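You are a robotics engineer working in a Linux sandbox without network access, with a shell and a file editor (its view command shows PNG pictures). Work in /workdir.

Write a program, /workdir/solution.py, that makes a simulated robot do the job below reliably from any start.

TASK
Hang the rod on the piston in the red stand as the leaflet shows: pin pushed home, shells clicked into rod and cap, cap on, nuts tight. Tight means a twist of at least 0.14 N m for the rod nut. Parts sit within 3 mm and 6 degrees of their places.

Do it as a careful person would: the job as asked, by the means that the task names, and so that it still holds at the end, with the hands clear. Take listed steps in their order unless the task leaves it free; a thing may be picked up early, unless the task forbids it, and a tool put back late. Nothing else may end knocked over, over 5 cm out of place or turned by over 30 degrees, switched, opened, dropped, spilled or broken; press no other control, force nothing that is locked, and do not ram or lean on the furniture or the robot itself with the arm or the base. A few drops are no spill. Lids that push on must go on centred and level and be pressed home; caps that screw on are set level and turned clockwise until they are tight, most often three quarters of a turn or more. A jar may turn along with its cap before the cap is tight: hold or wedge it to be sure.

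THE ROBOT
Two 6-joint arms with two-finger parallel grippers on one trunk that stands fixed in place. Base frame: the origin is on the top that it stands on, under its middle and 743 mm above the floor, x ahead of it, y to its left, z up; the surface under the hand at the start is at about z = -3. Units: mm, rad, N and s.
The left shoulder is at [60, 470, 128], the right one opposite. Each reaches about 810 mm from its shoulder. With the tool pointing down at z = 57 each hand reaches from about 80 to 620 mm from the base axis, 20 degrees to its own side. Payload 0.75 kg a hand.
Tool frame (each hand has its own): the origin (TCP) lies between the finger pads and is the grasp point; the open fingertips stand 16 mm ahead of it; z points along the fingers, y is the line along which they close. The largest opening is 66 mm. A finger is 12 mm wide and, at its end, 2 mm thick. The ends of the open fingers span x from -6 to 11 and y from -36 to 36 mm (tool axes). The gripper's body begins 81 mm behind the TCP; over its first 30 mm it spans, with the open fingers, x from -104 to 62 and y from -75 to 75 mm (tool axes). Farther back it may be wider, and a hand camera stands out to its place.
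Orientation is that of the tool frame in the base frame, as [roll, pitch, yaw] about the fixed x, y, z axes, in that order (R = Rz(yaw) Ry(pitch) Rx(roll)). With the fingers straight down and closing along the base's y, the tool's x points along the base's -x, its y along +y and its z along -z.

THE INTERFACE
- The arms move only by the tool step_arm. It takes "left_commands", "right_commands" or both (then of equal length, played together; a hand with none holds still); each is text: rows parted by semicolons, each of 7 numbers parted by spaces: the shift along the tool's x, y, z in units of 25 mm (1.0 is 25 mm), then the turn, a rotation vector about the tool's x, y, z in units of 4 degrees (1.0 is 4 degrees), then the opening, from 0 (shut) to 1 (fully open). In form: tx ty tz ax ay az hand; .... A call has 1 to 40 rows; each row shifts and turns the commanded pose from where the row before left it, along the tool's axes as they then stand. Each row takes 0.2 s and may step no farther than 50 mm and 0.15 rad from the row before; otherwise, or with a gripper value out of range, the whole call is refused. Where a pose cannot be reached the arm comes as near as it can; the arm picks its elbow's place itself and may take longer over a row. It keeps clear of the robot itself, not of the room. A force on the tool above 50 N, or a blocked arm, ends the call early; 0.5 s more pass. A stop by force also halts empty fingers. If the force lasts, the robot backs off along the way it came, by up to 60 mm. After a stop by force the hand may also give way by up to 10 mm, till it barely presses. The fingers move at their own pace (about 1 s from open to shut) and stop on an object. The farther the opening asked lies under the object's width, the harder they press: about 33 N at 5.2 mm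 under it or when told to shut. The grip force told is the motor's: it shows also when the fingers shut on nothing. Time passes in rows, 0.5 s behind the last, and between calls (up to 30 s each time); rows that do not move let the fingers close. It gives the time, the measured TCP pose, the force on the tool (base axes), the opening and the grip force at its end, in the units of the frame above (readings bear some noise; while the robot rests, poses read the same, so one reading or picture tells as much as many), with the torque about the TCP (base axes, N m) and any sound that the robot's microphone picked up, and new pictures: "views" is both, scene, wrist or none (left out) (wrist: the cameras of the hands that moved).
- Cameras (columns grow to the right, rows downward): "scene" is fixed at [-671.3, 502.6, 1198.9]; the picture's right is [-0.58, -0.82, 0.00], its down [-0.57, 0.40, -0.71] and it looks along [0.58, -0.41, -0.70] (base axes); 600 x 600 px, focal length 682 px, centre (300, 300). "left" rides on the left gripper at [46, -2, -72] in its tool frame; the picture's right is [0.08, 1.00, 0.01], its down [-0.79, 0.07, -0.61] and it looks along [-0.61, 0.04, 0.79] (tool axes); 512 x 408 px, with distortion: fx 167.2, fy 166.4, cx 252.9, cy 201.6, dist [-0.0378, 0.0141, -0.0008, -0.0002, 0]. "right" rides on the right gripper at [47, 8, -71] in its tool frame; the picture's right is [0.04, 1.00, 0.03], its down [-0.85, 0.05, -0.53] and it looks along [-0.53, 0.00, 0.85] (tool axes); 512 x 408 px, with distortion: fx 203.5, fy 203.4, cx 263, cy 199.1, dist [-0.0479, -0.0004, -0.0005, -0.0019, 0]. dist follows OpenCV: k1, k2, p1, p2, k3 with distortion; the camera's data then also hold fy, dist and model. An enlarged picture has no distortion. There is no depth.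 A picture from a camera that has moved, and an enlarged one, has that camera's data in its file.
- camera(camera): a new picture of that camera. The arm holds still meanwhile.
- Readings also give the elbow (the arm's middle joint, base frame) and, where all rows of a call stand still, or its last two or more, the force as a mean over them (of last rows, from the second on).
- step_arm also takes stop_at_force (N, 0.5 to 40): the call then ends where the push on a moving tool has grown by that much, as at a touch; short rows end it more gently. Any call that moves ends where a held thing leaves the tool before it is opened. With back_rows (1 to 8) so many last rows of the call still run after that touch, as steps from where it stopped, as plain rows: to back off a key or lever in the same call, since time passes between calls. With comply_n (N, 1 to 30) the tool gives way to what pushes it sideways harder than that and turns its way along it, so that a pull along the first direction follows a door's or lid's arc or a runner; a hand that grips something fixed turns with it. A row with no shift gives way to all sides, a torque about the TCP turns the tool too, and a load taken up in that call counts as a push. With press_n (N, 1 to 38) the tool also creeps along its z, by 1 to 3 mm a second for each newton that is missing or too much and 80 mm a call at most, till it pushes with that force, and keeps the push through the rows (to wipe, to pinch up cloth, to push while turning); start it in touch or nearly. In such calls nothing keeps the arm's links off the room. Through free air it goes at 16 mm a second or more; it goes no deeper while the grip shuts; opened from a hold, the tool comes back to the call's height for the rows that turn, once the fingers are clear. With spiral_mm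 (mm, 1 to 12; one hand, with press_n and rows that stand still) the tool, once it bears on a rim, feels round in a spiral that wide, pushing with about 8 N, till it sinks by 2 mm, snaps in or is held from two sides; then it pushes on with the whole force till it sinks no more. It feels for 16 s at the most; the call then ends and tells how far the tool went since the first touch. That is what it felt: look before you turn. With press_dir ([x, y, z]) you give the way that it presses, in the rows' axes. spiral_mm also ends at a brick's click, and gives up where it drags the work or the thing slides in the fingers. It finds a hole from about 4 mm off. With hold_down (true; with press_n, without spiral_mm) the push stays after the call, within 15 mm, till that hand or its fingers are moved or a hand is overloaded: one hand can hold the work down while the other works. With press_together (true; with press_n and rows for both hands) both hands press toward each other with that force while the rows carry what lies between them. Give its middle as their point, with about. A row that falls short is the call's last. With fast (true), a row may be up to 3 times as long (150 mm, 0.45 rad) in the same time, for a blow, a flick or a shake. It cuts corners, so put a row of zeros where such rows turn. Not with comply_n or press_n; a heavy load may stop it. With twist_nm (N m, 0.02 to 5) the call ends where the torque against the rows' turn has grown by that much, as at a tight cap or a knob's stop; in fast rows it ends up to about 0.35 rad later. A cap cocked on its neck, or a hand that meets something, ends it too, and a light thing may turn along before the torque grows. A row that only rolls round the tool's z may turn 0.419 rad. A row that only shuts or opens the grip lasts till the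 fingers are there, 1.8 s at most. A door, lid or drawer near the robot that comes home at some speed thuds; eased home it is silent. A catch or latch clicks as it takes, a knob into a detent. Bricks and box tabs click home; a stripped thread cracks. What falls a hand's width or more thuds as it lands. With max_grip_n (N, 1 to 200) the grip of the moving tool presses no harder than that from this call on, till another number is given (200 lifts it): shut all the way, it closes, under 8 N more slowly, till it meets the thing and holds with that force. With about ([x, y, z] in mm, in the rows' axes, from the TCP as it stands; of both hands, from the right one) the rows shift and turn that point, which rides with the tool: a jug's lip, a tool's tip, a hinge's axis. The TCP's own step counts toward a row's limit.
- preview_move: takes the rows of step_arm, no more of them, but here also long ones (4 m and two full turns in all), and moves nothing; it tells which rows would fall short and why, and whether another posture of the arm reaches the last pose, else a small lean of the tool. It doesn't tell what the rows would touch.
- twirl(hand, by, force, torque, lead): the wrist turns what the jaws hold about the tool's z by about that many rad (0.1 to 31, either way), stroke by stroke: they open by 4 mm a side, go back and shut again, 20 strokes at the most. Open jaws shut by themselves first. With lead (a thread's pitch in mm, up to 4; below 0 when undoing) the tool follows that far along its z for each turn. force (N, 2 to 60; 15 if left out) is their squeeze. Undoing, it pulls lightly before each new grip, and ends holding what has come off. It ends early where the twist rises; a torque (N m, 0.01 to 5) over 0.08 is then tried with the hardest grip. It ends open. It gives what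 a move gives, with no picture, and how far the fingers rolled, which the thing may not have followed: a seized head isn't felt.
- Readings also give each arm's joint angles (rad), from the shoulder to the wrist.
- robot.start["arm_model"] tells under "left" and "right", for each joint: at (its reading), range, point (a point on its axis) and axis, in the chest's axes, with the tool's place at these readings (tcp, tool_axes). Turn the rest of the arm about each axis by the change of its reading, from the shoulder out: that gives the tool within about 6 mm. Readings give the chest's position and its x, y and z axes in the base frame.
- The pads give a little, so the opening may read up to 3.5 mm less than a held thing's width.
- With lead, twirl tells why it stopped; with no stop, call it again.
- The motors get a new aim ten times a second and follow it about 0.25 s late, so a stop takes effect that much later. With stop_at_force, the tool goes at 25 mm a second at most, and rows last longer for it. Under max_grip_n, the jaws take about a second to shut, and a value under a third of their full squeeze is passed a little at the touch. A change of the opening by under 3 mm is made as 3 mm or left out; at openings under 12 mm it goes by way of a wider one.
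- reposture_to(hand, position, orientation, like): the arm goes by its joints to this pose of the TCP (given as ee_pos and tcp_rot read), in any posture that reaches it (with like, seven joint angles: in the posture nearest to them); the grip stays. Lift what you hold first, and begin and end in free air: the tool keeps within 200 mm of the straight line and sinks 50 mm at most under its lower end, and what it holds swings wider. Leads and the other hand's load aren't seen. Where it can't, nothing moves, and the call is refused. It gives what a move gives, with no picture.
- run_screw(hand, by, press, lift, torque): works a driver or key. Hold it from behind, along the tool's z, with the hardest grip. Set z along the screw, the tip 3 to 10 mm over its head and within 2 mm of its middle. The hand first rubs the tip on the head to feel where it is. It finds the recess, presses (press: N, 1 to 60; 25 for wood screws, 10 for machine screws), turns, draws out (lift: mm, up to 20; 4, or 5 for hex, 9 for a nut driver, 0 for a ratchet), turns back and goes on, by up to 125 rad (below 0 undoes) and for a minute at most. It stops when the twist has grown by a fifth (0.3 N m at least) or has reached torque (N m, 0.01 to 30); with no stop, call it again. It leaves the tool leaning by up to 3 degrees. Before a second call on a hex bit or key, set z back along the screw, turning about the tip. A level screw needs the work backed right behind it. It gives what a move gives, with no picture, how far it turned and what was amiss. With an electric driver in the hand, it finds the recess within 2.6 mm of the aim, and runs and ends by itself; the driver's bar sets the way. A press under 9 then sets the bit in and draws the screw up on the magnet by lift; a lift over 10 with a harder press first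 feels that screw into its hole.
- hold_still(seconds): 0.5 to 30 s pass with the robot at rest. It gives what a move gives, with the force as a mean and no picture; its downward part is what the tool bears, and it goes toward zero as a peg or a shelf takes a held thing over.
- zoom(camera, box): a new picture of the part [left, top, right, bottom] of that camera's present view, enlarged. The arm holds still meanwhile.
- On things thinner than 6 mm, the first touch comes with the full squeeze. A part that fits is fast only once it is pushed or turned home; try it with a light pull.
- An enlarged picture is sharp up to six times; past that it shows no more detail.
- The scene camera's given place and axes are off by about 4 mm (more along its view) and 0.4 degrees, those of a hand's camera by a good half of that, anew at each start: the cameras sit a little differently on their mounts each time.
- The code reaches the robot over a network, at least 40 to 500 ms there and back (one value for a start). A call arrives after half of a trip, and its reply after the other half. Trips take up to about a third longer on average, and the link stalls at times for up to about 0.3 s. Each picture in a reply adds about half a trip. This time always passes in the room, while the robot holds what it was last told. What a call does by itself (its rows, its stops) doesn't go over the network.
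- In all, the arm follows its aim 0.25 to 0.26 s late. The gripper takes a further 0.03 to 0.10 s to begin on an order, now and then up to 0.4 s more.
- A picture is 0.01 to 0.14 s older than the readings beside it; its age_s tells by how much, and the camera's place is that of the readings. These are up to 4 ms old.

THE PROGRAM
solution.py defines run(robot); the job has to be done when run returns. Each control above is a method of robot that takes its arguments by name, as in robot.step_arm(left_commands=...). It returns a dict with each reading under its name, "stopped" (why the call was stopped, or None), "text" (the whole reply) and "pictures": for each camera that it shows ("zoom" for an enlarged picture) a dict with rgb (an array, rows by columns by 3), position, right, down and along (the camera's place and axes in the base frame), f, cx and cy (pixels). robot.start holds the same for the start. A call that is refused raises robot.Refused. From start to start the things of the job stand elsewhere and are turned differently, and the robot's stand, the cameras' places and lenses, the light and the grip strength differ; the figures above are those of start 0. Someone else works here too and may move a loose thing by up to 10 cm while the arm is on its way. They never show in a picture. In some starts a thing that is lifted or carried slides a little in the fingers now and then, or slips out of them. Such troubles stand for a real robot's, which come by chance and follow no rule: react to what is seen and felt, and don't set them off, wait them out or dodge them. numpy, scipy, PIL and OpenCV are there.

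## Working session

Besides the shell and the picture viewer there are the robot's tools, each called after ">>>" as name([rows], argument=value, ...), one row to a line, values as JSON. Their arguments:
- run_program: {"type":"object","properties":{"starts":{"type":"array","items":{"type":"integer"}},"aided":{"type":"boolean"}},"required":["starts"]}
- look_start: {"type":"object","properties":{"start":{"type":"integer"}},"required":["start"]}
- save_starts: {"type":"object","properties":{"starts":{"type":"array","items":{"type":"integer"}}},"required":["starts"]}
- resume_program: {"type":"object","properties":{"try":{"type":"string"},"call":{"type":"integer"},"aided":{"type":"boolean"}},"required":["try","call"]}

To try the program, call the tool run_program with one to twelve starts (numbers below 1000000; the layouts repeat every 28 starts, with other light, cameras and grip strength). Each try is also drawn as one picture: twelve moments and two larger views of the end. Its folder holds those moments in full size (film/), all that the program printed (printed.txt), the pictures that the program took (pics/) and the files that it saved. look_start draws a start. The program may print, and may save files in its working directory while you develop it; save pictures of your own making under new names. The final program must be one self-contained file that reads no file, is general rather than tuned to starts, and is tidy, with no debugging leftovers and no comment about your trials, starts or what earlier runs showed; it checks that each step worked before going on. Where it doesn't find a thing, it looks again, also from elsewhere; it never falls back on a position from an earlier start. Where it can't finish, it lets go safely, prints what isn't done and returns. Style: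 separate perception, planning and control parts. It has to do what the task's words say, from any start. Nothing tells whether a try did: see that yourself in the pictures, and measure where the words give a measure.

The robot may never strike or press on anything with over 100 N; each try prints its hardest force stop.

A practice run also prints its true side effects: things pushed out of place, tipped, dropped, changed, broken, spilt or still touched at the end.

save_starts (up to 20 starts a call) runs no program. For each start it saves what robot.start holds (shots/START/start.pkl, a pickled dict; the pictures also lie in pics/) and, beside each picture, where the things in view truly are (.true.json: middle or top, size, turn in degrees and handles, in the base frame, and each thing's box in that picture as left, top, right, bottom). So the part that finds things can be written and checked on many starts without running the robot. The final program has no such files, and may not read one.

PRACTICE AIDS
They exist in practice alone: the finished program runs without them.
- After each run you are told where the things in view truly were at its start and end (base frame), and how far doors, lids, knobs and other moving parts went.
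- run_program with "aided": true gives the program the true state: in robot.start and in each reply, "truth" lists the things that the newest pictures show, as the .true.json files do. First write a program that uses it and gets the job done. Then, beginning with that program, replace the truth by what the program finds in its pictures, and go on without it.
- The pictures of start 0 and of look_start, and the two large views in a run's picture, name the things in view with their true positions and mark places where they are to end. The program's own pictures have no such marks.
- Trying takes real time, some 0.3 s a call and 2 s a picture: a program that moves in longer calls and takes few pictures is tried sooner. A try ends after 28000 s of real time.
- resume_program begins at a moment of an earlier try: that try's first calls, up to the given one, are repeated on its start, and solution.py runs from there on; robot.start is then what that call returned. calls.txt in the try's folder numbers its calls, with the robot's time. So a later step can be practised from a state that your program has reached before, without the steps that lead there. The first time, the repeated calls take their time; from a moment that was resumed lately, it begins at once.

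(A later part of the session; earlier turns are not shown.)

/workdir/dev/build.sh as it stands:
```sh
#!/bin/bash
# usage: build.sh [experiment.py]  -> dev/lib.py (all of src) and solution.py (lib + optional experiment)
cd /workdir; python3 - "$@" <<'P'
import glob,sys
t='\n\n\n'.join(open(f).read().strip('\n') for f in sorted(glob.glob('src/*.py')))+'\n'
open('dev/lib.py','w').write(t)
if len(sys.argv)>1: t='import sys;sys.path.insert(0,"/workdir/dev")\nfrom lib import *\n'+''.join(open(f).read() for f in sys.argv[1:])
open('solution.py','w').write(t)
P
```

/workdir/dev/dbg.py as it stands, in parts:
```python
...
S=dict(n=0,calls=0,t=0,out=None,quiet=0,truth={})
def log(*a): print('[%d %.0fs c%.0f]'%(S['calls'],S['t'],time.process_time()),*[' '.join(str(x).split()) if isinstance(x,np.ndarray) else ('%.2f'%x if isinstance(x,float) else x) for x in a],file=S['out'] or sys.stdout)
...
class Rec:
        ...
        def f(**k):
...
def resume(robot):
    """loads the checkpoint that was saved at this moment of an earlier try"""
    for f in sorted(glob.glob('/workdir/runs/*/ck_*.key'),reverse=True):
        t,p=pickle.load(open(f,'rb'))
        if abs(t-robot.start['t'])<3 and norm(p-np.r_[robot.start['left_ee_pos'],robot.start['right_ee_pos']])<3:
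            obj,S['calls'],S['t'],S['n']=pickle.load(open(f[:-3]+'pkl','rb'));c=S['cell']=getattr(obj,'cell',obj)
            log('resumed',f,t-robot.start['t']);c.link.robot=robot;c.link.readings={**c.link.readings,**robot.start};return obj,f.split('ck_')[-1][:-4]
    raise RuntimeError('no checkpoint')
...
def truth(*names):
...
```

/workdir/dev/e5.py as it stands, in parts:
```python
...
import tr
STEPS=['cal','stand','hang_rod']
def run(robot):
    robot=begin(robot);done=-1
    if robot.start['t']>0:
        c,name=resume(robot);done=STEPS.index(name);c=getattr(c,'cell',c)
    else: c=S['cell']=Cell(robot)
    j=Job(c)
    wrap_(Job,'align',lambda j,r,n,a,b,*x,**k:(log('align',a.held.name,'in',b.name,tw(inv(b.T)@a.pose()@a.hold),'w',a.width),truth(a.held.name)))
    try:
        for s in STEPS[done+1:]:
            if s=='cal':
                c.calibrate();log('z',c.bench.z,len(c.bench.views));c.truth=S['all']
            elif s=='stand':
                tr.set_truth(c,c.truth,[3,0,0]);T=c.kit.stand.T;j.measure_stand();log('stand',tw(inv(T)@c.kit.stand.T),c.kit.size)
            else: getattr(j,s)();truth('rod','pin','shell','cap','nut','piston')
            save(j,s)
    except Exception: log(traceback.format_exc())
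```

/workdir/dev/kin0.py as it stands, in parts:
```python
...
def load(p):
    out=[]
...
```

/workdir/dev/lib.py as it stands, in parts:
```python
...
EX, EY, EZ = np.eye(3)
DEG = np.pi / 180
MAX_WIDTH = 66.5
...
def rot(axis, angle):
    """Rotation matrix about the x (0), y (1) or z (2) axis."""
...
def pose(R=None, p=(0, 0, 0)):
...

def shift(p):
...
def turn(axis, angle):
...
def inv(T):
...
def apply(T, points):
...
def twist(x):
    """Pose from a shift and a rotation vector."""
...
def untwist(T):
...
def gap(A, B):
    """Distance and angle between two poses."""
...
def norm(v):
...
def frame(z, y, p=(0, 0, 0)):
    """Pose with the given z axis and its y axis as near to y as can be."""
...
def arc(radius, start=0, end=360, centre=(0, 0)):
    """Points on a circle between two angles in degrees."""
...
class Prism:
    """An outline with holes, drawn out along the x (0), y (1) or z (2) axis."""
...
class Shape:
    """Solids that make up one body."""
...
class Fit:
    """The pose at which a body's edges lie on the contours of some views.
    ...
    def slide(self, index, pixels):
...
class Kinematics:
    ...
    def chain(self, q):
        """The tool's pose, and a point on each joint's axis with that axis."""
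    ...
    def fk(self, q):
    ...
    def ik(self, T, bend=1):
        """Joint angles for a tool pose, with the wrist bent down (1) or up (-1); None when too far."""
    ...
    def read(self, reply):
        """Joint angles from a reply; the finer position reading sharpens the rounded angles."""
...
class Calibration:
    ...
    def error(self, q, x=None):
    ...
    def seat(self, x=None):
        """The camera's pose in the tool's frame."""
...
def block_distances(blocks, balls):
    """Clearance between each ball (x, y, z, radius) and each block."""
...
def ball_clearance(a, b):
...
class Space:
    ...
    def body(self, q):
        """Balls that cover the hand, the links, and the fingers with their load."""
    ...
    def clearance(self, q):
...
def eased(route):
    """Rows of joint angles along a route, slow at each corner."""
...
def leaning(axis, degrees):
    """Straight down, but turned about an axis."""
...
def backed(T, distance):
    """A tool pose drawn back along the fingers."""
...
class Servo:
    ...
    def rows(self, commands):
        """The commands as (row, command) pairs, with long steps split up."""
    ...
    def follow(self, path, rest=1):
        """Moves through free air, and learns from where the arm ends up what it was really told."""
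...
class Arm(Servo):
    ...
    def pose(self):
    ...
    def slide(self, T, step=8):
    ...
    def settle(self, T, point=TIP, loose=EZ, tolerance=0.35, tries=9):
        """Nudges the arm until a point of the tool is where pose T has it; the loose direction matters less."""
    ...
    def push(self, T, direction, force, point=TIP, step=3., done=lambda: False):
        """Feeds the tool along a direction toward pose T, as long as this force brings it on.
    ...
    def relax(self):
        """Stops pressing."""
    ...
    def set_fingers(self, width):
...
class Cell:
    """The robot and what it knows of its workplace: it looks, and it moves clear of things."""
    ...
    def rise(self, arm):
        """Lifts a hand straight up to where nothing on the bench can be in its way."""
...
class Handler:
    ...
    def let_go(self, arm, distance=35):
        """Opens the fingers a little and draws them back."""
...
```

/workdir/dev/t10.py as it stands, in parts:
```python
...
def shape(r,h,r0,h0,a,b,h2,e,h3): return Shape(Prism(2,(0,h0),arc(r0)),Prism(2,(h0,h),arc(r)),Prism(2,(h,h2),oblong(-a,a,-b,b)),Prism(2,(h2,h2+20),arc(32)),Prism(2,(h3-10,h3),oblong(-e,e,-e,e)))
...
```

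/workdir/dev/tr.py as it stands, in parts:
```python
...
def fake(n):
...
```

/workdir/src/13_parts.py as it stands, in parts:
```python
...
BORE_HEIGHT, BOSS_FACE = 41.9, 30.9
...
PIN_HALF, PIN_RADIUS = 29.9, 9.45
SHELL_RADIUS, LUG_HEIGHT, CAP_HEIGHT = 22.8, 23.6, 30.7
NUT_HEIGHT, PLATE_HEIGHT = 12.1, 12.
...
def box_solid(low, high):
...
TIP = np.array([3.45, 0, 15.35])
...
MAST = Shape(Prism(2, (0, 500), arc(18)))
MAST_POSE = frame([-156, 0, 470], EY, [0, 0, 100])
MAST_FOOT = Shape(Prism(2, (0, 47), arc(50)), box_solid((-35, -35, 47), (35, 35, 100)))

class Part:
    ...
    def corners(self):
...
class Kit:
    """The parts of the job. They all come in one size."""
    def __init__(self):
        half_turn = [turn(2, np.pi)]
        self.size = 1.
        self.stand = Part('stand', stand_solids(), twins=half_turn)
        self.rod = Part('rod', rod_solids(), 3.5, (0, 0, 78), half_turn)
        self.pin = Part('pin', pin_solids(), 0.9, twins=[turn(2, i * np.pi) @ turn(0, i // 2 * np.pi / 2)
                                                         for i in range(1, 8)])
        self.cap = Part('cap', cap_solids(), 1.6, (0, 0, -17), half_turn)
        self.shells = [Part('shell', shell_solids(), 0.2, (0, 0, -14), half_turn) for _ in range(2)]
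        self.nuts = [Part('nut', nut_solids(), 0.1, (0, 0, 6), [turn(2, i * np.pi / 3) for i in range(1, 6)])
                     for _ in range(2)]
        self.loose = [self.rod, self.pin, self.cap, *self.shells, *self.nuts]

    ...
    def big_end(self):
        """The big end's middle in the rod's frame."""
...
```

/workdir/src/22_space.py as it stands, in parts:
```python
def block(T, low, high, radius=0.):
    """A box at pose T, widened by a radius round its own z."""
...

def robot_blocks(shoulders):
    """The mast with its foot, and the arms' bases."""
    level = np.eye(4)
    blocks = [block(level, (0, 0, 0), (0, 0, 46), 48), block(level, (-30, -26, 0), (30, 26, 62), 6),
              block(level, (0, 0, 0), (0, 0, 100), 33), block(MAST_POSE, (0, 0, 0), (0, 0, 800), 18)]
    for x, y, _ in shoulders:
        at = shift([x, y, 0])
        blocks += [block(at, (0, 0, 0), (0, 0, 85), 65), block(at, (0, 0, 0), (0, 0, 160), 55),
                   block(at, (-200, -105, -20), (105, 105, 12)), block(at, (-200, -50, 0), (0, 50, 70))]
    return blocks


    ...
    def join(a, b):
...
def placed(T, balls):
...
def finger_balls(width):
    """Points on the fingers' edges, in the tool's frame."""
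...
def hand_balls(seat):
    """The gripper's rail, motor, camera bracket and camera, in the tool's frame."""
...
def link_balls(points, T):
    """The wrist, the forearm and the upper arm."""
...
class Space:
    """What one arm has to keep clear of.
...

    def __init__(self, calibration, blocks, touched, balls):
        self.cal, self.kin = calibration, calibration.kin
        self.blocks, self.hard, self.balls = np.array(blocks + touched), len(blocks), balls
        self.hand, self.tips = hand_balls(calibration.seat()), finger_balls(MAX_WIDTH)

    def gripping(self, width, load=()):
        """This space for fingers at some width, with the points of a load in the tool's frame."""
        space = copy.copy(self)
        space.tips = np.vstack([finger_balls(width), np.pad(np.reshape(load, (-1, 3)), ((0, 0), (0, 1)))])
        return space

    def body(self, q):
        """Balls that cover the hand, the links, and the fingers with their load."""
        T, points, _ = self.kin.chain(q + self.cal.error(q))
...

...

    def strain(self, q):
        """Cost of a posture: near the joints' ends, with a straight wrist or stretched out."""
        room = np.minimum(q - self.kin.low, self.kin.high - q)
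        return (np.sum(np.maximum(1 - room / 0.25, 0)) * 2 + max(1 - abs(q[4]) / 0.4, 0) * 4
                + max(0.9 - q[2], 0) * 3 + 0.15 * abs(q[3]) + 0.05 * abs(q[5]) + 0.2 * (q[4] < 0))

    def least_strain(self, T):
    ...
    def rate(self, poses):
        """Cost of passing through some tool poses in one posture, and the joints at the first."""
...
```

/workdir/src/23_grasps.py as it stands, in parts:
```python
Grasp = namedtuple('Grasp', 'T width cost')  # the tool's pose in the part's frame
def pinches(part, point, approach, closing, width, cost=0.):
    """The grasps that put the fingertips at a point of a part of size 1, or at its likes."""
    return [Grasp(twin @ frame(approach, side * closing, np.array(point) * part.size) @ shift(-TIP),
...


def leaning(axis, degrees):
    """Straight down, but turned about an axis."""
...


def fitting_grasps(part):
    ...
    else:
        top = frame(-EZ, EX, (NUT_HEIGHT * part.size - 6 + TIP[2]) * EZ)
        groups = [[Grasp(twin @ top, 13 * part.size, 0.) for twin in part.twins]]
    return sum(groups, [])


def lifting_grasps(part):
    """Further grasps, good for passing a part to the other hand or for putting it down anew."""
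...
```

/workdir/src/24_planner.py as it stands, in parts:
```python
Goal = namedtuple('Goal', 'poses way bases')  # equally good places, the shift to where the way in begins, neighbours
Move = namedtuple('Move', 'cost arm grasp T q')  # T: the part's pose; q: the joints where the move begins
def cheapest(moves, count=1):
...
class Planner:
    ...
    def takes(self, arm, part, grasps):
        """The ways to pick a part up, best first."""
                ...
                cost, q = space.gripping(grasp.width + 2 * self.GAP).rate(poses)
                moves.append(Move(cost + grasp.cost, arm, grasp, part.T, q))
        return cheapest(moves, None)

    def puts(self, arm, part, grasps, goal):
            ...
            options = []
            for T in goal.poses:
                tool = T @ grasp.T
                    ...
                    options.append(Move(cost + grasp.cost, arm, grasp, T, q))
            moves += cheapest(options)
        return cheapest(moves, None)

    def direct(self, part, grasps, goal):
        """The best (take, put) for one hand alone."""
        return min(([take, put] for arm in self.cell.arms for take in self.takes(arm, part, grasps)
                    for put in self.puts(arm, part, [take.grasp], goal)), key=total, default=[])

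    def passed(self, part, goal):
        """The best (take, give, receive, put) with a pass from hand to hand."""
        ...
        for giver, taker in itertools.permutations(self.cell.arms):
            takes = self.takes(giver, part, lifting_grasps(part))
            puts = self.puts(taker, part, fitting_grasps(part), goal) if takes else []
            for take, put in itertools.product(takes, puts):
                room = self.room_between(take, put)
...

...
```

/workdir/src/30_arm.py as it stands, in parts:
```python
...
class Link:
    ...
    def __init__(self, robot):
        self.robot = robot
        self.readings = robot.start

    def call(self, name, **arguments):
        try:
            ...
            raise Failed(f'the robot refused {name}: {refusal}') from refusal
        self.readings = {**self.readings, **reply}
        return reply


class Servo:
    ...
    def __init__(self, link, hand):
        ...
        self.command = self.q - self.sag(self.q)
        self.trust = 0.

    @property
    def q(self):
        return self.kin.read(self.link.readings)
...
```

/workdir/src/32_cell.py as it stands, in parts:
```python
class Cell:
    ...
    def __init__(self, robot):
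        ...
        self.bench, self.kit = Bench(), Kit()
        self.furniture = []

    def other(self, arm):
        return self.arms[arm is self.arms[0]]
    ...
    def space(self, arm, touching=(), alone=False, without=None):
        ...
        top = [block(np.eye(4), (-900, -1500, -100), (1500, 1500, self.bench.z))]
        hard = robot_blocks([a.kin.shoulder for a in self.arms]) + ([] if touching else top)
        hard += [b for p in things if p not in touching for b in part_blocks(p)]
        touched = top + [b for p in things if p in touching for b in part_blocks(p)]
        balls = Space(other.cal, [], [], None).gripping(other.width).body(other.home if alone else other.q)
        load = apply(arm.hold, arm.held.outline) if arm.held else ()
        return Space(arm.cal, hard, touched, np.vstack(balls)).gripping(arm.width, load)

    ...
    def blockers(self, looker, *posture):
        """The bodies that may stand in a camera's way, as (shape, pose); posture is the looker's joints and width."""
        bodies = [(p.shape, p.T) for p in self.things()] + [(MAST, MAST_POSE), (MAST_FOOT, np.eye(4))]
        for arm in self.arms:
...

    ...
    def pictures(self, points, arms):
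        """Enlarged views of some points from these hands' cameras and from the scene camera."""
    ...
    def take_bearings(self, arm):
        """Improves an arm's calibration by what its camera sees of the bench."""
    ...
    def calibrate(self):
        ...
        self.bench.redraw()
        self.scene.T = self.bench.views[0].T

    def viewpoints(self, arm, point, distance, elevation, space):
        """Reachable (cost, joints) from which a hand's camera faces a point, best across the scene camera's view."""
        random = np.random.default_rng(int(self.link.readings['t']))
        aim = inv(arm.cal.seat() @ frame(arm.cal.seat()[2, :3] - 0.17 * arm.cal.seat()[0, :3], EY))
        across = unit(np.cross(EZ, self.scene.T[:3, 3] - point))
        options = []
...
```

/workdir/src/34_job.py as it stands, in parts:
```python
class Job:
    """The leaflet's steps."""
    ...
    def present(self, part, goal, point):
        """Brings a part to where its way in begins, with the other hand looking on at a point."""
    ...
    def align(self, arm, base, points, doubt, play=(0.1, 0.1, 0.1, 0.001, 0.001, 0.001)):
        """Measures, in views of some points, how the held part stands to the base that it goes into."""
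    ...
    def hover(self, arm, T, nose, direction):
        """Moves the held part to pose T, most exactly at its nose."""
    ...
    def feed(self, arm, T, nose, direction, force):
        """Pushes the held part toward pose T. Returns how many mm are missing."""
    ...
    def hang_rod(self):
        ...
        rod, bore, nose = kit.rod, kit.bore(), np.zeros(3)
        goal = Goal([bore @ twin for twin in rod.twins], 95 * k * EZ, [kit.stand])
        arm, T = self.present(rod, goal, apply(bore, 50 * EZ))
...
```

```bash
cd /workdir && python3 - <<'E'
p='src/13_parts.py';t=open(p).read()
t=t.replace('''MAST_FOOT = Shape(Prism(2, (0, 47), arc(50)), box_solid((-35, -35, 47), (35, 35, 100)))''','''MAST_FOOT = Shape(Prism(2, (0, 1), arc(55.3)), Prism(2, (1, 45), arc(50)), box_solid((-34, -34, 45), (34, 34, 64.5)),
                  Prism(2, (64.5, 85), arc(32)), box_solid((-22, -22, 91), (22, 22, 101.5)))''')
open(p,'w').write(t)
p='src/22_space.py';t=open(p).read()
a=t.index('def robot_blocks');b=t.index('    for x, y, _ in shoulders')
t=t[:a]+'''def robot_blocks(foot, shoulders):
    """The mast, whose foot has the given pose, and the arms' bases."""
    blocks = [block(foot, (0, 0, -20), (0, 0, 45), 50), block(foot, (-29, -29, 0), (29, 29, 65), 5),
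              block(foot, (0, 0, 0), (0, 0, 102), 32), block(foot @ MAST_POSE, (0, 0, 0), (0, 0, 800), 18)]
'''+t[b:]
open(p,'w').write(t)
p='src/32_cell.py';t=open(p).read()
t=t.replace("robot_blocks([a","robot_blocks(self.foot, [a").replace("[(MAST, MAST_POSE), (MAST_FOOT, np.eye(4))]","[(MAST, self.foot @ MAST_POSE), (MAST_FOOT, self.foot)]")
t=t.replace("        self.furniture = []\n","        self.furniture = []\n        self.foot = np.eye(4)  # the pose of the mast's foot\n")
t=t.replace("""        self.scene.T = self.bench.views[0].T
""","""        self.scene.T = self.bench.views[0].T
        self.find_mast()

    def find_mast(self):
        for doubt in (6, 2):
            self.foot = Fit(MAST_FOOT, self.bench.views, self.foot, [doubt, doubt, doubt / 2, 0.001, 0.001, 0.005], 0.5).T
""")
open(p,'w').write(t)
p='src/24_planner.py';t=open(p).read()
t=t.replace('''    def direct(self''','''    def poke(self, poses, way, width, touching):
        """The best way for either hand to press with its fingertips in one of some (cost, tool pose)."""
        moves = []
        for arm in self.cell.arms:
            space = self.cell.space(arm, touching, alone=True).gripping(width)
            for extra, T in poses:
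                cost, q = space.rate([backed(shift(way) @ T, 15), shift(way) @ T, T])
                moves.append(Move(cost + extra + 0.002 * gap(arm.pose(), T)[0], arm, None, T, q))
        return cheapest(moves)

    def direct(self''')
open(p,'w').write(t)
p='src/30_arm.py';t=open(p).read()
t=t.replace('''        self.readings = robot.start
''','''        self.readings = robot.start
        self.clicks = 0
''').replace('''        self.readings = {**self.readings, **reply}
''','''        self.readings = {**self.readings, **reply}
        self.clicks += 'click' in reply['text']
''')
open(p,'w').write(t)
p='src/34_job.py';t=open(p).read()
t+='''
    def start_pin(self):
        kit, k = self.kit, self.kit.size
        pin, bore = kit.pin, kit.bore()
        inward, travel = bore[:3, 0], (BOSS_FACE + PIN_HALF - 31) * k
        poses = [bore @ shift(-31 * k * EX) @ turn(0, roll * DEG) @ twin
                 for roll in range(0, 360, 15) for twin in pin.twins[:2]]
        arm, T = self.present(pin, Goal(poses, -(travel + 4) * inward, [kit.stand, kit.rod]), apply(bore, -40 * EX))
        nose, scene = PIN_HALF * k * T[:3, :3].T @ inward, apply(bore, corners((-100, -30, -25), (10, 30, 25)))
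        self.align(arm, kit.stand, scene, 2)
        self.hover(arm, shift(-(travel + 2) * inward) @ T, nose, inward)
        self.align(arm, kit.stand, scene, 0.7)
        missing = self.feed(arm, T, nose, inward, 12)
        self.align(arm, kit.stand, scene, 0.7)
        self.hands.let_go(arm)

    def drive_pin(self):
        kit, k = self.kit, self.kit.size
        pin, bore = kit.pin, kit.bore()
        inward = bore[:3, 0]
        poses = [(abs(lean - 45) / 20 + abs(roll) / 100, bore @ shift(-PIN_HALF * k * EX) @ turn(0, roll * DEG)
                  @ frame(leaning(1, -lean), side * EY, -6.5 * k * EZ) @ shift(-TIP + 5 * side * EX))
                 for roll in range(-75, 76, 15) for side in (1, -1) for lean in np.array([22, 30, 40, 50]) + 5 * side]
        way = -(5 - apply(inv(bore), pin.T[:3, 3])[0]) * inward
        move, = self.hands.planner.poke(poses, way, 0, [pin, kit.stand])
        arm = move.arm
        arm.set_fingers(0)
        self.cell.travel(arm, move.q)
        self.cell.take_bearings(arm)
        arm.slide(shift(way) @ move.T, 5)
        arm.settle(shift(way) @ move.T, loose=inward)
        arm.push(shift(2 * inward) @ move.T, inward, 18)
        Fit(pin.shape, self.cell.pictures(apply(bore, pin.shape.corners * 1.5), self.cell.arms), bore, [3, 0.2, 0.2, 0.001, 0.001, 0.001], 0.5)
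        arm.relax()
        arm.slide(backed(shift(-10 * inward) @ arm.pose(), 30))
        pin.T = bore

    def set_shell(self, shell, base, seat, height):
        k = self.kit.size
        up, nose = EZ, -SHELL_RADIUS * k * EZ
        goal = Goal([base.T @ seat @ twin for twin in shell.twins], height * up, [base])
        arm, T = self.present(shell, goal, (base.T @ seat)[:3, 3])
        place = inv(base.T) @ T
        play = (0.3, 0.3, 0.2, 0.01, 0.01, 0.01)
        self.align(arm, base, apply(T, corners((-15, -40, -35), (15, 40, height))), 2, play)
        self.hover(arm, shift(22 * up) @ base.T @ place, nose, up)
        scene = apply(T, corners((-15, -40, -35), (15, 40, 33)))
        self.align(arm, base, scene, 0.7, play)
        self.hover(arm, shift(12 * up) @ base.T @ place, nose, up)
        missing = self.feed(arm, shift(-3 * up) @ base.T @ place, nose, -up, 25)
        self.align(arm, base, scene, 0.7, play)
        self.hands.let_go(arm, 70)
        Fit(shell.shape, self.cell.pictures(scene, self.cell.arms), base.T @ place, np.repeat([1, 0.03], 3), 0.5)

    def rod_shell(self):
        self.set_shell(self.kit.shells[0], self.kit.rod, self.kit.big_end(), 62)
'''
open(p,'w').write(t)
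p='dev/e5.py';t=open(p).read()
t=t.replace("'hang_rod']","'hang_rod','start_pin','drive_pin','rod_shell']").replace("[3,0,0]","c.foot[:3,3]").replace("getattr(j,s)();truth('rod','pin','shell','cap','nut','piston')","getattr(j,s)();rel()").replace("    j=Job(c)","    if not hasattr(c,'foot'): c.foot=np.eye(4);c.find_mast();c.link.clicks=0\n    j=Job(c)").replace("log(traceback.format_exc())","err()").replace(",truth(a.held.name))",",)")
open(p,'w').write(t)
E
cat >> dev/dbg.py <<'E'
def err():
    e=sys.exc_info();log('ERROR',repr(e[1])[:200],' < '.join('%s:%d'%(f.name,f.lineno) for f in traceback.extract_tb(e[2])[::-1] if f.name!='g'))
def rel():
    ps=[t for t in S.get('seen',[])+S.get('all',[]) if t['name'].endswith('piston')]
    if ps: log('   TRUTH',' '.join('%s%s y%d t%d'%(t['name'].split()[-1],(np.subtract(t['centre'],ps[0]['centre'])).astype(int),t['yaw']-ps[0]['yaw'],t['tilt']) for t in S['seen'] if t is not ps[0] and norm(np.subtract(t['centre'],ps[0]['centre'])[:2])<70))
E
cat > dev/o.sh <<'E'
#!/bin/bash
# o.sh RUN [from-pattern] : compact log
for d in /workdir/runs/$1*; do echo "== $(basename $d)"; sed -n "/${2:-.}/,\$p" $d/out.txt | grep -v -E "${3:-travel|find_finger}" | cut -c1-${4:-170}; done
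E
chmod +x dev/o.sh; dev/build.sh dev/e5.py; tail -3 runs/014_start10/calls.txt | cut -c1-100
```

```text
157 317.5 s zoom
158 317.9 s zoom
159 318.3 s zoom
```

>>> resume_program(try="014_start10", call=159, aided=true)

```text
start 10: the program ran to its end; ended at 327 s after 1 calls; force stops 0; side effects: none; picture: runs/015_start10/film.png
truly, at the start (base frame, mm): studded rod middle [47.0, 214.0, 6.0], turned -172.0 degrees; wrist pin middle [115.0, 341.0, 17.0], turned -84.0 degrees; rod cap middle [399.0, -263.0, 10.0], turned 169.0 degrees; bearing shell middle [296.0, -94.0, 6.0], turned 97.0 degrees; bearing shell middle [305.0, -28.0, 6.0], turned 140.0 degrees; rod nut middle [262.0, -267.0, 1.0], turned 164.0 degrees; rod nut middle [188.0, -123.0, 1.0], turned -65.0 degrees; leaflet middle [358.0, 322.0, 133.0], turned -100.0 degrees; bare piston middle [158.0, 24.0, 33.0], turned -174.0 degrees
truly, at the end (base frame, mm): studded rod middle [159.0, 24.0, 106.0], turned 6.0 degrees; wrist pin middle [115.0, 341.0, 17.0], turned -84.0 degrees; rod cap middle [399.0, -263.0, 10.0], turned 169.0 degrees; bearing shell middle [296.0, -94.0, 6.0], turned 97.0 degrees; bearing shell middle [305.0, -28.0, 6.0], turned 140.0 degrees; rod nut middle [262.0, -267.0, 1.0], turned 164.0 degrees; rod nut middle [188.0, -123.0, 1.0], turned -65.0 degrees; bare piston middle [158.0, 24.0, 33.0], turned -174.0 degrees; leaflet middle [358.0, 322.0, 133.0], turned -100.0 degrees
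```

```bash
cd /workdir; dev/o.sh 015 . xxx 300; tail -3 runs/015_start10/calls.txt | cut -c1-100
```

```text
== 015_start10
[159 317s c1] resumed /workdir/runs/014_start10/ck_hang_rod.key -1.10
[159 317s c1] fit26 find_mast sc 0.37 [67, 158, 128, 81, 188, 180, 152, 179, 304, 291, 283, 321] [ 1.76 -5.45 -0.4 0.02 -0.03 0.29] sl [0.79 0.65 0.67 0. 0.16 0.71 1.34 0.88 0.28 0.41 0.53 0.06]
[159 317s c2] fit27 find_mast sc 0.37 [69, 159, 135, 80, 193, 185, 155, 185, 303, 292, 283, 321] [ 0.06 -0.02 -0.12 0.02 -0.02 0.16] sl [0.85 0.71 0.73 0. 0.29 0.7 1.35 0.86 0.25 0.38 0.54 0.09]
[160 326s c3]   >> step_arm left hand out of reach, approached as far as the arm can: row 24 (row 24: the arm would meet the robot's body; short by 3.0 mm and 0.052 rad)
[160 326s c3] ERROR Failed('the left arm stopped: out of reach') send:1326 < follow:1331 < travel:1471 < pick:1653 < fetch:1689 < present:1716 < start_pin:1764 < run:20
158 317.9 s zoom
159 318.3 s zoom
160 326.5 s step_arm
```

```bash
cd /workdir/dev && cat > t11.py <<'E'
from dbg import *
S['quiet']=1
j=pickle.load(open('/workdir/runs/014_start10/ck_hang_rod.pkl','rb'))[0];c=j.cell;c.foot=np.eye(4);c.find_mast()
f=open('/workdir/runs/015_start10/log.pkl','rb');L=[pickle.load(f) for _ in range(2)]
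a=c.arms[0];T=a.kin.fk(a.command);sp=c.space(a)
for i,r in enumerate(L[1][2]['left_commands'].split(';')):
    T=T@twist(np.array(r.split()[:6],float)*np.repeat([25,4*DEG],3));q=a.kin.ik(T)
    h,l,t=sp.body(q);d=[block_distances(sp.blocks[:12],x) for x in(h,l[:-2],t)]
    if i%3==2 or 21<i<26: print(i+1,q,T[:3,3].round(),[(round(x.min()),*map(int,np.unravel_index(x.argmin(),x.shape))) for x in d],round(ball_clearance(np.vstack([h,t]),l[3:])))
print(a.cal.error(q))
E
python3 t11.py
```

```text
3 [-1.94  0.16  2.22  1.32  1.23  2.32] [113.  99. 117.] [(70, 27, 2), (103, 0, 3), (75, 79, 0)] 35
6 [-1.81  0.08  2.26  1.16  1.23  2.31] [156. 142. 113.] [(109, 13, 0), (125, 2, 3), (110, 79, 1)] 35
9 [-1.65 -0.02  2.31  0.95  1.22  2.3 ] [191. 201. 105.] [(98, 25, 5), (139, 11, 5), (160, 79, 1)] 36
12 [-1.47 -0.15  2.37  0.71  1.22  2.29] [203. 263.  96.] [(70, 25, 5), (142, 11, 5), (121, 40, 6)] 36
15 [-1.28 -0.27  2.43  0.46  1.22  2.27] [194. 312.  87.] [(54, 25, 5), (132, 0, 5), (86, 40, 6)] 36
18 [-1.11 -0.38  2.49  0.24  1.22  2.26] [173. 339.  83.] [(53, 25, 5), (112, 0, 5), (66, 0, 6)] 36
21 [-0.98 -0.47  2.54  0.06  1.21  2.25] [155. 348.  83.] [(45, 0, 5), (98, 0, 5), (42, 23, 5)] 36
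23 [-0.91 -0.52  2.56 -0.03  1.21  2.25] [147. 349.  84.] [(33, 0, 5), (92, 0, 5), (33, 23, 5)] 36
24 [-0.88 -0.53  2.57 -0.06  1.21  2.25] [144. 349.  84.] [(30, 0, 5), (90, 0, 5), (31, 23, 5)] 36
25 [-0.87 -0.54  2.57 -0.09  1.21  2.25] [142. 348.  85.] [(27, 0, 5), (88, 0, 5), (29, 23, 5)] 36
26 [-0.87 -0.54  2.57 -0.09  1.21  2.25] [142. 348.  85.] [(27, 0, 5), (88, 0, 5), (29, 23, 5)] 36
[ 0.03 -0.01 -0.01 -0.06  0.01  0.  ]
```

```bash
cd /workdir && cat > dev/e6.py <<'E'
from dbg import *
import re
def run(robot):
    c=Cell(robot);out=[];rnd=np.random.default_rng(int(robot.start['left_ee_pos'][0]*10))
    for a in c.arms: c.rise(a);a.follow(eased([a.q,a.home]))
    for a in c.arms:
      n=0;sg=np.sign(a.kin.shoulder[1])
      while n<70:
        mast=n%3==2
        ang=rnd.uniform(-1.2,1.6)*sg if mast else rnd.uniform(-2,.3)*sg;d=np.array([np.cos(ang),np.sin(ang),0])
        o=np.zeros(3) if mast else a.kin.shoulder*[1,1,0]
        T=frame(-EZ+rnd.standard_normal(3)*.3,rnd.standard_normal(3),o+d*(200 if mast else 250)+EZ*rnd.uniform(20,130))
        poses=[shift(-d*5*i)@T for i in range(32)];qs=[a.kin.ik(P) for P in poses]
        qs=list(itertools.takewhile(a.kin.within_limits,qs))
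        if len(qs)<20 or np.abs(np.diff(qs,axis=0)).max()>.2 or c.space(a).clearance(qs[0])<10: continue
        qs=list(np.linspace(a.command,qs[0],9)[1:-1])+qs;last=a.kin.fk(a.command);rows=[]
        for q in qs: rows.append(' '.join('%.4f'%v for v in (*untwist(inv(last)@a.kin.fk(q))/np.repeat([25,4*DEG],3),1)));last=a.kin.fk(q)
        try: r=robot.preview_move(**{a.hand+'_commands':';'.join(rows)})
        except robot.Refused as e: r={'text':'REFUSED '+str(e)}
        out.append((a.hand,qs,r));n+=1
    pickle.dump(out,open('prev.pkl','wb'))
E
dev/build.sh dev/e6.py
```

```text
(no output)
```

>>> run_program(starts=[10], aided=true)

```text
start 10: the program ran to its end; ended at 59 s after 144 calls; force stops 0; side effects: none; picture: runs/016_start10/film.png
truly, at the start (base frame, mm): studded rod middle [47.0, 214.0, 6.0], turned -172.0 degrees; wrist pin middle [115.0, 341.0, 17.0], turned -84.0 degrees; rod cap middle [399.0, -263.0, 10.0], turned 169.0 degrees; bearing shell middle [296.0, -94.0, 6.0], turned 97.0 degrees; bearing shell middle [305.0, -28.0, 6.0], turned 140.0 degrees; rod nut middle [262.0, -267.0, 1.0], turned 164.0 degrees; rod nut middle [188.0, -123.0, 1.0], turned -65.0 degrees; leaflet middle [358.0, 322.0, 133.0], turned -100.0 degrees; bare piston middle [158.0, 24.0, 33.0], turned -174.0 degrees
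truly, at the end (base frame, mm): studded rod middle [47.0, 214.0, 6.0], turned -172.0 degrees; wrist pin middle [115.0, 341.0, 17.0], turned -84.0 degrees; rod cap middle [399.0, -263.0, 10.0], turned 169.0 degrees; bearing shell middle [296.0, -94.0, 6.0], turned 97.0 degrees; bearing shell middle [305.0, -28.0, 6.0], turned 140.0 degrees; rod nut middle [262.0, -267.0, 1.0], turned 164.0 degrees; rod nut middle [188.0, -123.0, 1.0], turned -65.0 degrees; leaflet middle [358.0, 322.0, 133.0], turned -100.0 degrees
```

```bash
cd /workdir/dev && cat > t11.py <<'E'
from dbg import *
from tr import fake
import re
c=fake(10);out=pickle.load(open('/workdir/runs/016_start10/prev.pkl','rb'))
print(out[0][2].keys(),out[0][2]['text'][:330]);print(min((o[2]['text'] for o in out),key=len))
rows=[]
for h,qs,r in out:
    a=c.arms[h=='right'];sp=c.space(a);m=re.search(r'row (\d+)[^;]*meet',r['text'])
    q=qs[int(m.group(1))-1] if m else qs[-1]
    hb,l,t=sp.body(q);B=np.vstack([hb,l[:-4],t]);D=block_distances(sp.blocks[:12],B);i,j=np.unravel_index(D.argmin(),D.shape)
    p=apply(inv(pose(rot(2,q[0]),a.kin.shoulder*[1,1,0])),B[i,:3]) if j>3 else B[i,:3]
    rows.append((j if j<8 else j-4,-D.min(),'%s%d:b%d%s'%('' if m else 'ok',D.min(),i,'(z%d)'%p[2])+('!' if m and int(m.group(1))<9 else '')))
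for j in range(8): print(j,' '.join(r[2] for r in sorted(rows) if r[0]==j))
E
python3 t11.py
```

```text
dict_keys(['stopped', 'text', 'every row is in reach', 'truth', 'pictures']) every row is in reach
every row is in reach
0 1:b95(z42) 0:b70(z43)
1 1:b114(z67)
2 ok20:b46(z101) ok2:b102(z103) 1:b46(z103) -1:b86(z100) -1:b50(z97) -2:b92(z95) -2:b111(z94) ok-3:b97(z94) -4:b71(z90) -6:b61(z89) -6:b102(z94) -7:b7(z110) -7:b99(z95) -8:b13(z113) -11:b26(z106) -15:b6(z106)
3 ok18:b86(z121) ok6:b61(z187) ok1:b45(z169) ok0:b26(z254) -1:b27(z139) -4:b7(z184) -6:b25(z220) -7:b73(z128) -7:b0(z130) -8:b117(z134) -8:b53(z117) -8:b25(z182) -8:b26(z176) -9:b24(z195) -9:b13(z182) -10:b13(z155) -10:b0(z193) -10:b117(z163) -10:b26(z226) -12:b26(z199) -12:b17(z179) -13:b26(z201) -13:b25(z204) -14:b26(z123) -14:b25(z196) -15:b26(z171) -16:b25(z188)
4 46:b94(z62) 43:b70(z86) 41:b77(z88) 40:b110(z89) 25:b0(z101) 24:b94(z89) ok10:b70(z93)
5 38:b27(z184) 37:b77(z136) 36:b77(z133) 35:b85(z158) 32:b6(z128) 30:b61(z140) 28:b26(z211) 25:b117(z154) 25:b58(z153) 24:b101(z158) 24:b0(z183) 24:b61(z144) 24:b7(z161) 23:b7(z178) 22:b26(z181) 20:b6(z151) 20:b6(z140) 16:b0(z135) 16:b6(z170) 15:b0(z155) 15:b6(z180) 14:b6(z138) 14:b27(z156) 14:b7(z184) 12:b26(z195) 12:b27(z133) ok12:b45(z162) ok11:b83(z168) 11:b76(z166) 10:b59(z156) 8:b24(z144) 8:b0(z162) 7:b0(z169) 6:b0(z169) ok5:b43(z164) 4:b0(z120) 4:b25(z180) ok4:b60(z154) ok3:b84(z157) ok2:b27(z178) ok2:b52(z161) 2:b26(z185) 2:b58(z153) 1:b75(z140) ok0:b74(z158) ok0:b106(z157) ok0:b97(z150) ok-1:b74(z155) -1:b101(z155) ok-1:b74(z158) -2:b0(z174) -2:b7(z134) -3:b0(z150) -3:b101(z159) -4:b44(z157) -6:b59(z153) ok-7:b117(z154) ok-8:b77(z154) -8:b26(z113) -10:b25(z172) -10:b26(z170) ok-10:b74(z146) ok-11:b74(z144) -12:b116(z149) -14:b7(z163) -14:b7(z164) ok-14:b100(z142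) -14:b99(z146) ok-15:b59(z146) -16:b0(z163) -16:b25(z125) -18:b26(z164) -18:b75(z143) -19:b27(z152) -21:b25(z161) -24:b7(z155) -37:b27(z138)
6 40:b78(z52) 32:b38(z43) 31:b46(z42) 28:b71(z29) 28:b38(z40) 26:b112(z24) 25:b94(z35) 24:b54(z36) 21:b102(z30) 17:b70(z17)
7 
```

```bash
cd /workdir/dev && cat > t11.py <<'E'
from dbg import *
from tr import fake
import re
c=fake(10);out=pickle.load(open('/workdir/runs/016_start10/prev.pkl','rb'))
print(max((o[2]['text'] for o in out),key=len)[:250])
D=[]
for h,qs,r in out:
    a=c.arms[h=='right'];sp=c.space(a);m=re.search(r'row (\d+)[^;]*meet',r['text'])
    q=qs[int(m.group(1))-1] if m else qs[-1]
    hb,l,t=sp.body(q);B=np.vstack([hb,t])
    if abs(t[0,1])<200: continue
    B[:,:2]-=a.kin.shoulder[:2];B[:,1]*=np.sign(a.kin.shoulder[1]);D.append((bool(m),B,ball_clearance(np.vstack([hb,t]),l[3:])))
def dist(p,B): return block_distances(np.array([block(np.eye(4),(-p[4],-p[5],p[0]-p[1]),(p[6],p[5],p[0]),p[2])]),B).min()-p[3]
def res(p): return [dist(p,B) if m else min(dist(p,B),0) for m,B,_ in D]
for p0 in ([50,50,20,100,1,1,1],[10,10,100,50,1,1,1],[80,100,1,50,50,50,50]):
    f=least_squares(res,p0,loss='soft_l1',f_scale=3,bounds=([-200,0,0,0,0,0,0],400));print(f.x,f.cost)
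print(sorted((round(r),round(o)) for r,(m,B,o) in zip(f.fun,D) if abs(r)>3))
E
python3 t11.py
```

```text
left hand would fall short: row 16, 17, 18, 19, 20, 21, 22, 23, 24, 25, 26, 27, 28, 29, 30, 31, 32, 33, 34, 35, 36, 37, 38, 39 (row 16: the arm would meet the robot's body; short by 6.0 mm and 0.0 rad; no clear posture reaches the last pose from here
[69.58  1.81 73.01 25.1  23.9   6.93 12.22] 566.0880386143422
[68.38  1.74 71.57 26.67 27.73  6.9  12.53] 566.3255301778106
[ 68.73 378.44  72.17  26.18  25.36   6.75  12.34] 574.8084312342355
[(-14, 50), (-8, 49), (-7, 28), (-7, 31), (-7, 34), (-7, 41), (-6, 20), (-6, 28), (-6, 30), (-6, 31), (-6, 32), (-6, 33), (-5, 31), (-5, 38), (-5, 38), (-5, 40), (-5, 40), (-5, 49), (-4, 28), (-4, 37), (-4, 46), (-3, 28), (-3, 29), (-3, 46), (3, 31), (3, 39), (3, 40), (3, 41), (3, 43), (4, 28), (4, 40), (4, 50), (5, 22), (5, 41), (6, 30), (7, 31), (9, 41), (10, 40), (17, 13), (18, 29), (21, 25)]
```

```bash
cd /workdir && python3 - <<'E'
p='src/22_space.py';t=open(p).read()
a=t.index("        blocks += [block(at, (0, 0, 0), (0, 0, 85)");b=t.index('    return blocks')
t=t[:a]+'''        blocks += [block(at, (-20, -7, 0), (12, 7, 84), 98), block(at, (0, 0, 0), (0, 0, 97), 92),
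                   block(at, (0, 0, 0), (0, 0, 160), 55), block(at, (-200, -105, -20), (105, 105, 12))]
'''+t[b:]
t=t.replace("def __init__(self, calibration, blocks, touched, balls):\n        self.cal, self.kin = calibration, calibration.kin","def __init__(self, arm, blocks, touched, balls):\n        self.cal, self.kin, self.shunned = arm.cal, arm.kin, arm.shunned").replace("hand_balls(calibration.seat())","hand_balls(arm.cal.seat())")
t=t.replace('''with a straight wrist or stretched out."""''','''with a straight wrist, stretched out or unlucky before."""''').replace("0.2 * (q[4] < 0))","0.2 * (q[4] < 0)\n                + sum(3 * np.exp(-norm(q - bad) / 0.4) for bad in self.shunned))")
open(p,'w').write(t)
p='src/32_cell.py';t=open(p).read()
t=t.replace("Space(other.cal,","Space(other,").replace("Space(arm.cal,","Space(arm,")
open(p,'w').write(t)
p='src/30_arm.py';t=open(p).read()
t=t.replace("        self.trust = 0.\n\n","        self.trust = 0.\n        self.shunned = []  # postures in which something went wrong\n\n")
open(p,'w').write(t)
p='src/13_parts.py';t=open(p).read()
t=t.replace("turn(0, i // 2 * np.pi / 2)","turn(0, i // 2 * 15 * DEG)").replace("for i in range(1, 8)])","for i in range(1, 48)])")
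open(p,'w').write(t)
p='src/23_grasps.py';t=open(p).read()
a=t.index('    """The grasps that put');b=t.index('def leaning')
t=t[:a]+'''    """The two grasps that put the fingertips at a point of a part, given for size 1."""
    return [Grasp(frame(approach, side * closing, np.array(point) * part.size) @ shift(-TIP), width * part.size, cost)
            for side in (1, -1)]


def all_round(part, grasps):
    """The grasps, on every side on which the part is the same."""
    return [grasp._replace(T=twin @ grasp.T) for grasp in grasps for twin in part.twins]


'''+t[b:]
t=t.replace('''        top = frame(-EZ, EX, (NUT_HEIGHT * part.size - 6 + TIP[2]) * EZ)
        groups = [[Grasp(twin @ top, 13 * part.size, 0.) for twin in part.twins]]''','''        groups = [[Grasp(frame(-EZ, EX, (NUT_HEIGHT * part.size - 6 + TIP[2]) * EZ), 13 * part.size, 0.)]]''')
open(p,'w').write(t)
p='src/24_planner.py';t=open(p).read()
t=t.replace('''            moves += cheapest(options)
''','''            moves += [best._replace(grasp=grasp._replace(T=twin @ grasp.T), T=best.T @ inv(twin))
                      for best in cheapest(options) for twin in part.twins]
''').replace("for T in goal.poses:","for T in (goal.T @ twin for twin in part.twins):")
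t=t.replace("'poses way bases')  # equally good places,","'T way bases')  # a part's place,")
a=t.index("        return min(([take, put] for arm");b=t.index('    def passed')
t=t[:a]+'''        plans = []
        for arm in self.cell.arms:
            puts = self.puts(arm, part, grasps, goal)
            plans += [[take, put] for take in self.takes(arm, part, [put.grasp for put in puts])
                      for put in puts if put.grasp is take.grasp]
        return min(plans, key=total, default=[])

'''+t[b:]
t=t.replace("takes = self.takes(giver, part, lifting_grasps(part))","takes = self.takes(giver, part, all_round(part, lifting_grasps(part)))[:12]").replace("itertools.product(takes, puts):","itertools.product(takes, puts[::len(puts) // 100 * 2 + 1]):")
t=t.replace("moves.append(Move(cost + grasp.cost, arm, grasp, part.T, q))","moves.append(Move(cost + grasp.cost + 3 * abs(T[2, 1]), arm, grasp, part.T, q))")
open(p,'w').write(t)
p='src/34_job.py';t=open(p).read()
t=t.replace("Goal([bore @ twin for twin in rod.twins],","Goal(bore,").replace('''        poses = [bore @ shift(-31 * k * EX) @ turn(0, roll * DEG) @ twin
                 for roll in range(0, 360, 15) for twin in pin.twins[:2]]
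''','').replace("Goal(poses,","Goal(bore @ shift(-31 * k * EX),").replace("Goal([base.T @ seat @ twin for twin in shell.twins],","Goal(base.T @ seat,")
open(p,'w').write(t)
p='dev/e5.py';t=open(p).read()
t=t.replace("c.link.clicks=0\n","c.link.clicks=0;c.kit.pin.twins=Kit().pin.twins;[setattr(a,'shunned',[]) for a in c.arms]\n")
open(p,'w').write(t)
E
dev/build.sh dev/e5.py
```

```text
(no output)
```

>>> resume_program(try="014_start10", call=159, aided=true)

```text
start 10: the program ran to its end; ended at 422 s after 55 calls; force stops 0; side effects: none; picture: runs/017_start10/film.png
truly, at the start (base frame, mm): studded rod middle [47.0, 214.0, 6.0], turned -172.0 degrees; wrist pin middle [115.0, 341.0, 17.0], turned -84.0 degrees; rod cap middle [399.0, -263.0, 10.0], turned 169.0 degrees; bearing shell middle [296.0, -94.0, 6.0], turned 97.0 degrees; bearing shell middle [305.0, -28.0, 6.0], turned 140.0 degrees; rod nut middle [262.0, -267.0, 1.0], turned 164.0 degrees; rod nut middle [188.0, -123.0, 1.0], turned -65.0 degrees; leaflet middle [358.0, 322.0, 133.0], turned -100.0 degrees; bare piston middle [158.0, 24.0, 33.0], turned -174.0 degrees
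truly, at the end (base frame, mm): studded rod middle [159.0, 23.0, 106.0], turned 7.0 degrees; wrist pin middle [128.0, 20.0, 36.0], turned 109.0 degrees; rod cap middle [399.0, -263.0, 10.0], turned 169.0 degrees; bearing shell middle [296.0, -94.0, 6.0], turned 97.0 degrees; bearing shell middle [305.0, -28.0, 6.0], turned 140.0 degrees; rod nut middle [262.0, -267.0, 1.0], turned 164.0 degrees; rod nut middle [188.0, -123.0, 1.0], turned -65.0 degrees; bare piston middle [158.0, 24.0, 33.0], turned -173.0 degrees; leaflet middle [358.0, 322.0, 133.0], turned -100.0 degrees
```

```bash
cd /workdir; dev/o.sh 017 . "find_mast"
```

```text
== 017_start10
[159 317s c1] resumed /workdir/runs/014_start10/ck_hang_rod.key -1.10
[161 335s c3] travel left [-1.52 -0.09 2.33 0.22 1.43 -1.61] [105. 302. 79.]
[165 336s c3] fit28 sight pin sc 0.57 [206, 180] [-5.17 -2.87 -0.13 -0.11 0.07 0.97] sl [0.63 0.42]
[168 340s c4] fit29 sight pin sc 0.61 [205, 172] [-0.22 0.08 -0.24 -0.04 -0.16 0.02] sl [0.73 0.74]
[171 345s c4] settle left 2 err [-0.03 0.15 -0.24] deg 0.29
[175 350s c4] push left 4 missing 0.32 err [-0.63 0.02 0.31] deg 0.25 F [-0.8, -0.9, 1.9]
[178 361s c4] travel left [-1.68 0.28 2.37 -0.58 -0.62 -1.13] [89. 25. 39.]
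[180 369s c5] travel right [ 1.68 0.07 2.12 -0.97 0.68 2.25] [ 99. -38. 108.]
[185 371s c5] fit30 align stand sc 0.51 [111, 293, 68] [ 0.02 -0.02 -0.05 -0.01 -0. -0.02] sl [0.69 0.2 0.22]
[185 371s c5] fit31 align pin sc 0.62 [189, 194, 33] [-0.04 -0.9 0.2 0.11 0.03 -0.42] sl [0.35 0.1 0.2 ]
[185 371s c5] align pin in stand [-62.15 1.73 39.58 -89.56 -0.47 -0.18] w 17.30
[194 382s c5] settle left 8 err [ 0.63 0.57 -0.28] deg 0.29
[197 382s c5] fit32 align stand sc 0.49 [105, 289, 65] [ 0.01 -0.02 -0.05 -0.01 -0.01 -0.01] sl [0.78 0.15 0.21]
[197 382s c6] fit33 align pin sc 0.61 [188, 196, 42] [ 0.01 -0.13 -0.03 0.04 0.02 0. ] sl [0.39 0.1 0.25]
[197 382s c6] align pin in stand [-60.6 0.34 40.89 -90.11 -0.05 0.28] w 17.30
[205 395s c6] push left 8 missing -0.27 err [ 0.44 -1.48 0.06] deg 0.59 F [-2.8, -0.4, -4.6]
[208 395s c6] fit34 align stand sc 0.47 [136, 248, 70] [ 0.03 -0.01 0. 0.01 0. -0.01] sl [0.61 0.15 0.27]
[208 395s c6] fit35 align pin sc 0.64 [142, 146, 56] [-0.35 0.43 0.26 -0.08 -0.87 0.04] sl [0.09 0.07 0.1 ]
[208 395s c6] align pin in stand [-30.42 -1.41 40.53 -89.95 -1.21 1.12] w 17.30
[211 402s c6]    TRUTH rod[ 1 -1 73] y180 t1 pin[-30  -5   3] y240 t90
[211 402s c6] CHECKPOINT start_pin call 211
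[213 412s c6] travel right [ 0. -0.35 1.45 0. 1.85 0.01] [ 325. -477. 372.]
[214 422s c7]   >> step_arm left hand out of reach, approached as far as the arm can: row 38 (row 38: the arm would meet the robot's body; short by 5.0 mm and 0.052 rad)
[214 422s c7] ERROR Failed('the left arm stopped: out of reach') send:1337 < follow:1342 < travel:1482 < drive_pin:1793 < run:20
```

```bash
cd /workdir && python3 - <<'E'
p='src/22_space.py';t=open(p).read()
a=t.index("    def body(self, q):");b=t.index('    def strain')
t=t[:a]+'''    def body(self, q, true=True):
        """Balls that cover the hand, the links, and the fingers with their load."""
        T, points, _ = self.kin.chain(q + self.cal.error(q) if true else q)
        return placed(T, self.hand), link_balls(points, T), placed(T, self.tips if true else self.fingers)

    def clearance(self, q):
        """The least room round the arm; the robot guards its own body by the uncorrected readings."""
        hand, links, tips = self.body(q)
        own = ball_clearance(np.vstack([hand, tips]), links[3:]) - 10
        return min(block_distances(self.blocks, np.vstack([hand, links[:-2]])).min(),
                   block_distances(self.blocks[:self.hard], tips).min(),
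                   3 * block_distances(self.guarded, np.vstack(self.body(q, False)[::2])).min() - 6,
                   ball_clearance(np.vstack([hand, links, tips]), self.balls), 3 * own)

'''+t[b:]
t=t.replace("        self.hand, self.tips = hand_balls(arm.cal.seat()), finger_balls(MAX_WIDTH)\n","        self.guarded = np.array(robot_blocks(np.eye(4), [self.kin.shoulder]))\n        self.hand, self.fingers, self.tips = hand_balls(arm.cal.seat()), None, None\n")
t=t.replace("        space.tips = np.vstack([finger_balls(width),","        space.fingers = finger_balls(width)\n        space.tips = np.vstack([space.fingers,")
open(p,'w').write(t)
E
dev/build.sh dev/e5.py; cd dev; cat > t11.py <<'E'
from dbg import *
S['quiet']=1
j=pickle.load(open('/workdir/runs/017_start10/ck_start_pin.pkl','rb'))[0];c=j.cell
L=load('017_start10')
a=c.arms[0];T=a.kin.fk(a.command);sp=c.space(a).gripping(0)
for i,r in enumerate(L[-1][2]['left_commands'].split(';')):
    T=T@twist(np.array(r.split()[:6],float)*np.repeat([25,4*DEG],3));q=a.kin.ik(T,-1)
    h,l,t=sp.body(q,False);d=[block_distances(sp.guarded,x) for x in(h,l[:-2],t)]
    if i%5==2 or i>35: print(i+1,q,T[:3,3].round(),[(round(x.min()),*map(int,np.unravel_index(x.argmin(),x.shape))) for x in d],round(ball_clearance(np.vstack([h,t]),l[3:])))
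E
cat >> dbg.py <<'E'
def load(r):
    f=open(f'/workdir/runs/{r}/log.pkl','rb');L=[]
    try:
        while 1: L.append(pickle.load(f))
    except EOFError: return L
E
python3 t11.py
```

```text
3 [-1.6   0.1   2.45 -0.34 -0.5  -1.12] [78. 41. 77.] [(52, 27, 2), (114, 0, 2), (34, 72, 0)] 55
8 [-1.59  0.01  2.44  0.15 -0.27 -1.06] [43. 52. 81.] [(63, 0, 3), (121, 0, 2), (10, 32, 1)] 58
13 [-1.59 -0.04  2.42  0.47 -0.11 -1.02] [44. 66. 83.] [(73, 0, 3), (131, 0, 2), (24, 16, 1)] 59
18 [-1.58 -0.1   2.41 -2.32 -0.06  2.17] [66. 78. 91.] [(90, 0, 3), (141, 11, 6), (49, 16, 1)] 59
23 [-1.57 -0.17  2.4  -1.95 -0.24  2.22] [103.  82. 116.] [(90, 25, 3), (142, 11, 6), (89, 20, 2)] 58
28 [-1.71  0.04  2.37 -1.62 -0.36  2.19] [76. 69. 61.] [(32, 26, 3), (111, 0, 2), (44, 18, 0)] 57
33 [-1.8   0.2   2.34 -1.32 -0.48  2.18] [54. 54. 31.] [(45, 26, 2), (86, 0, 2), (17, 59, 0)] 55
37 [-1.81  0.27  2.33 -0.97 -0.67  2.23] [58. 27. 45.] [(30, 5, 2), (74, 0, 2), (4, 60, 1)] 52
38 [-1.81  0.28  2.33 -0.92 -0.69  2.24] [57. 23. 47.] [(28, 5, 2), (73, 0, 2), (2, 44, 1)] 52
39 [-1.81  0.28  2.33 -0.92 -0.69  2.24] [57. 23. 47.] [(28, 5, 2), (73, 0, 2), (2, 44, 1)] 52
```

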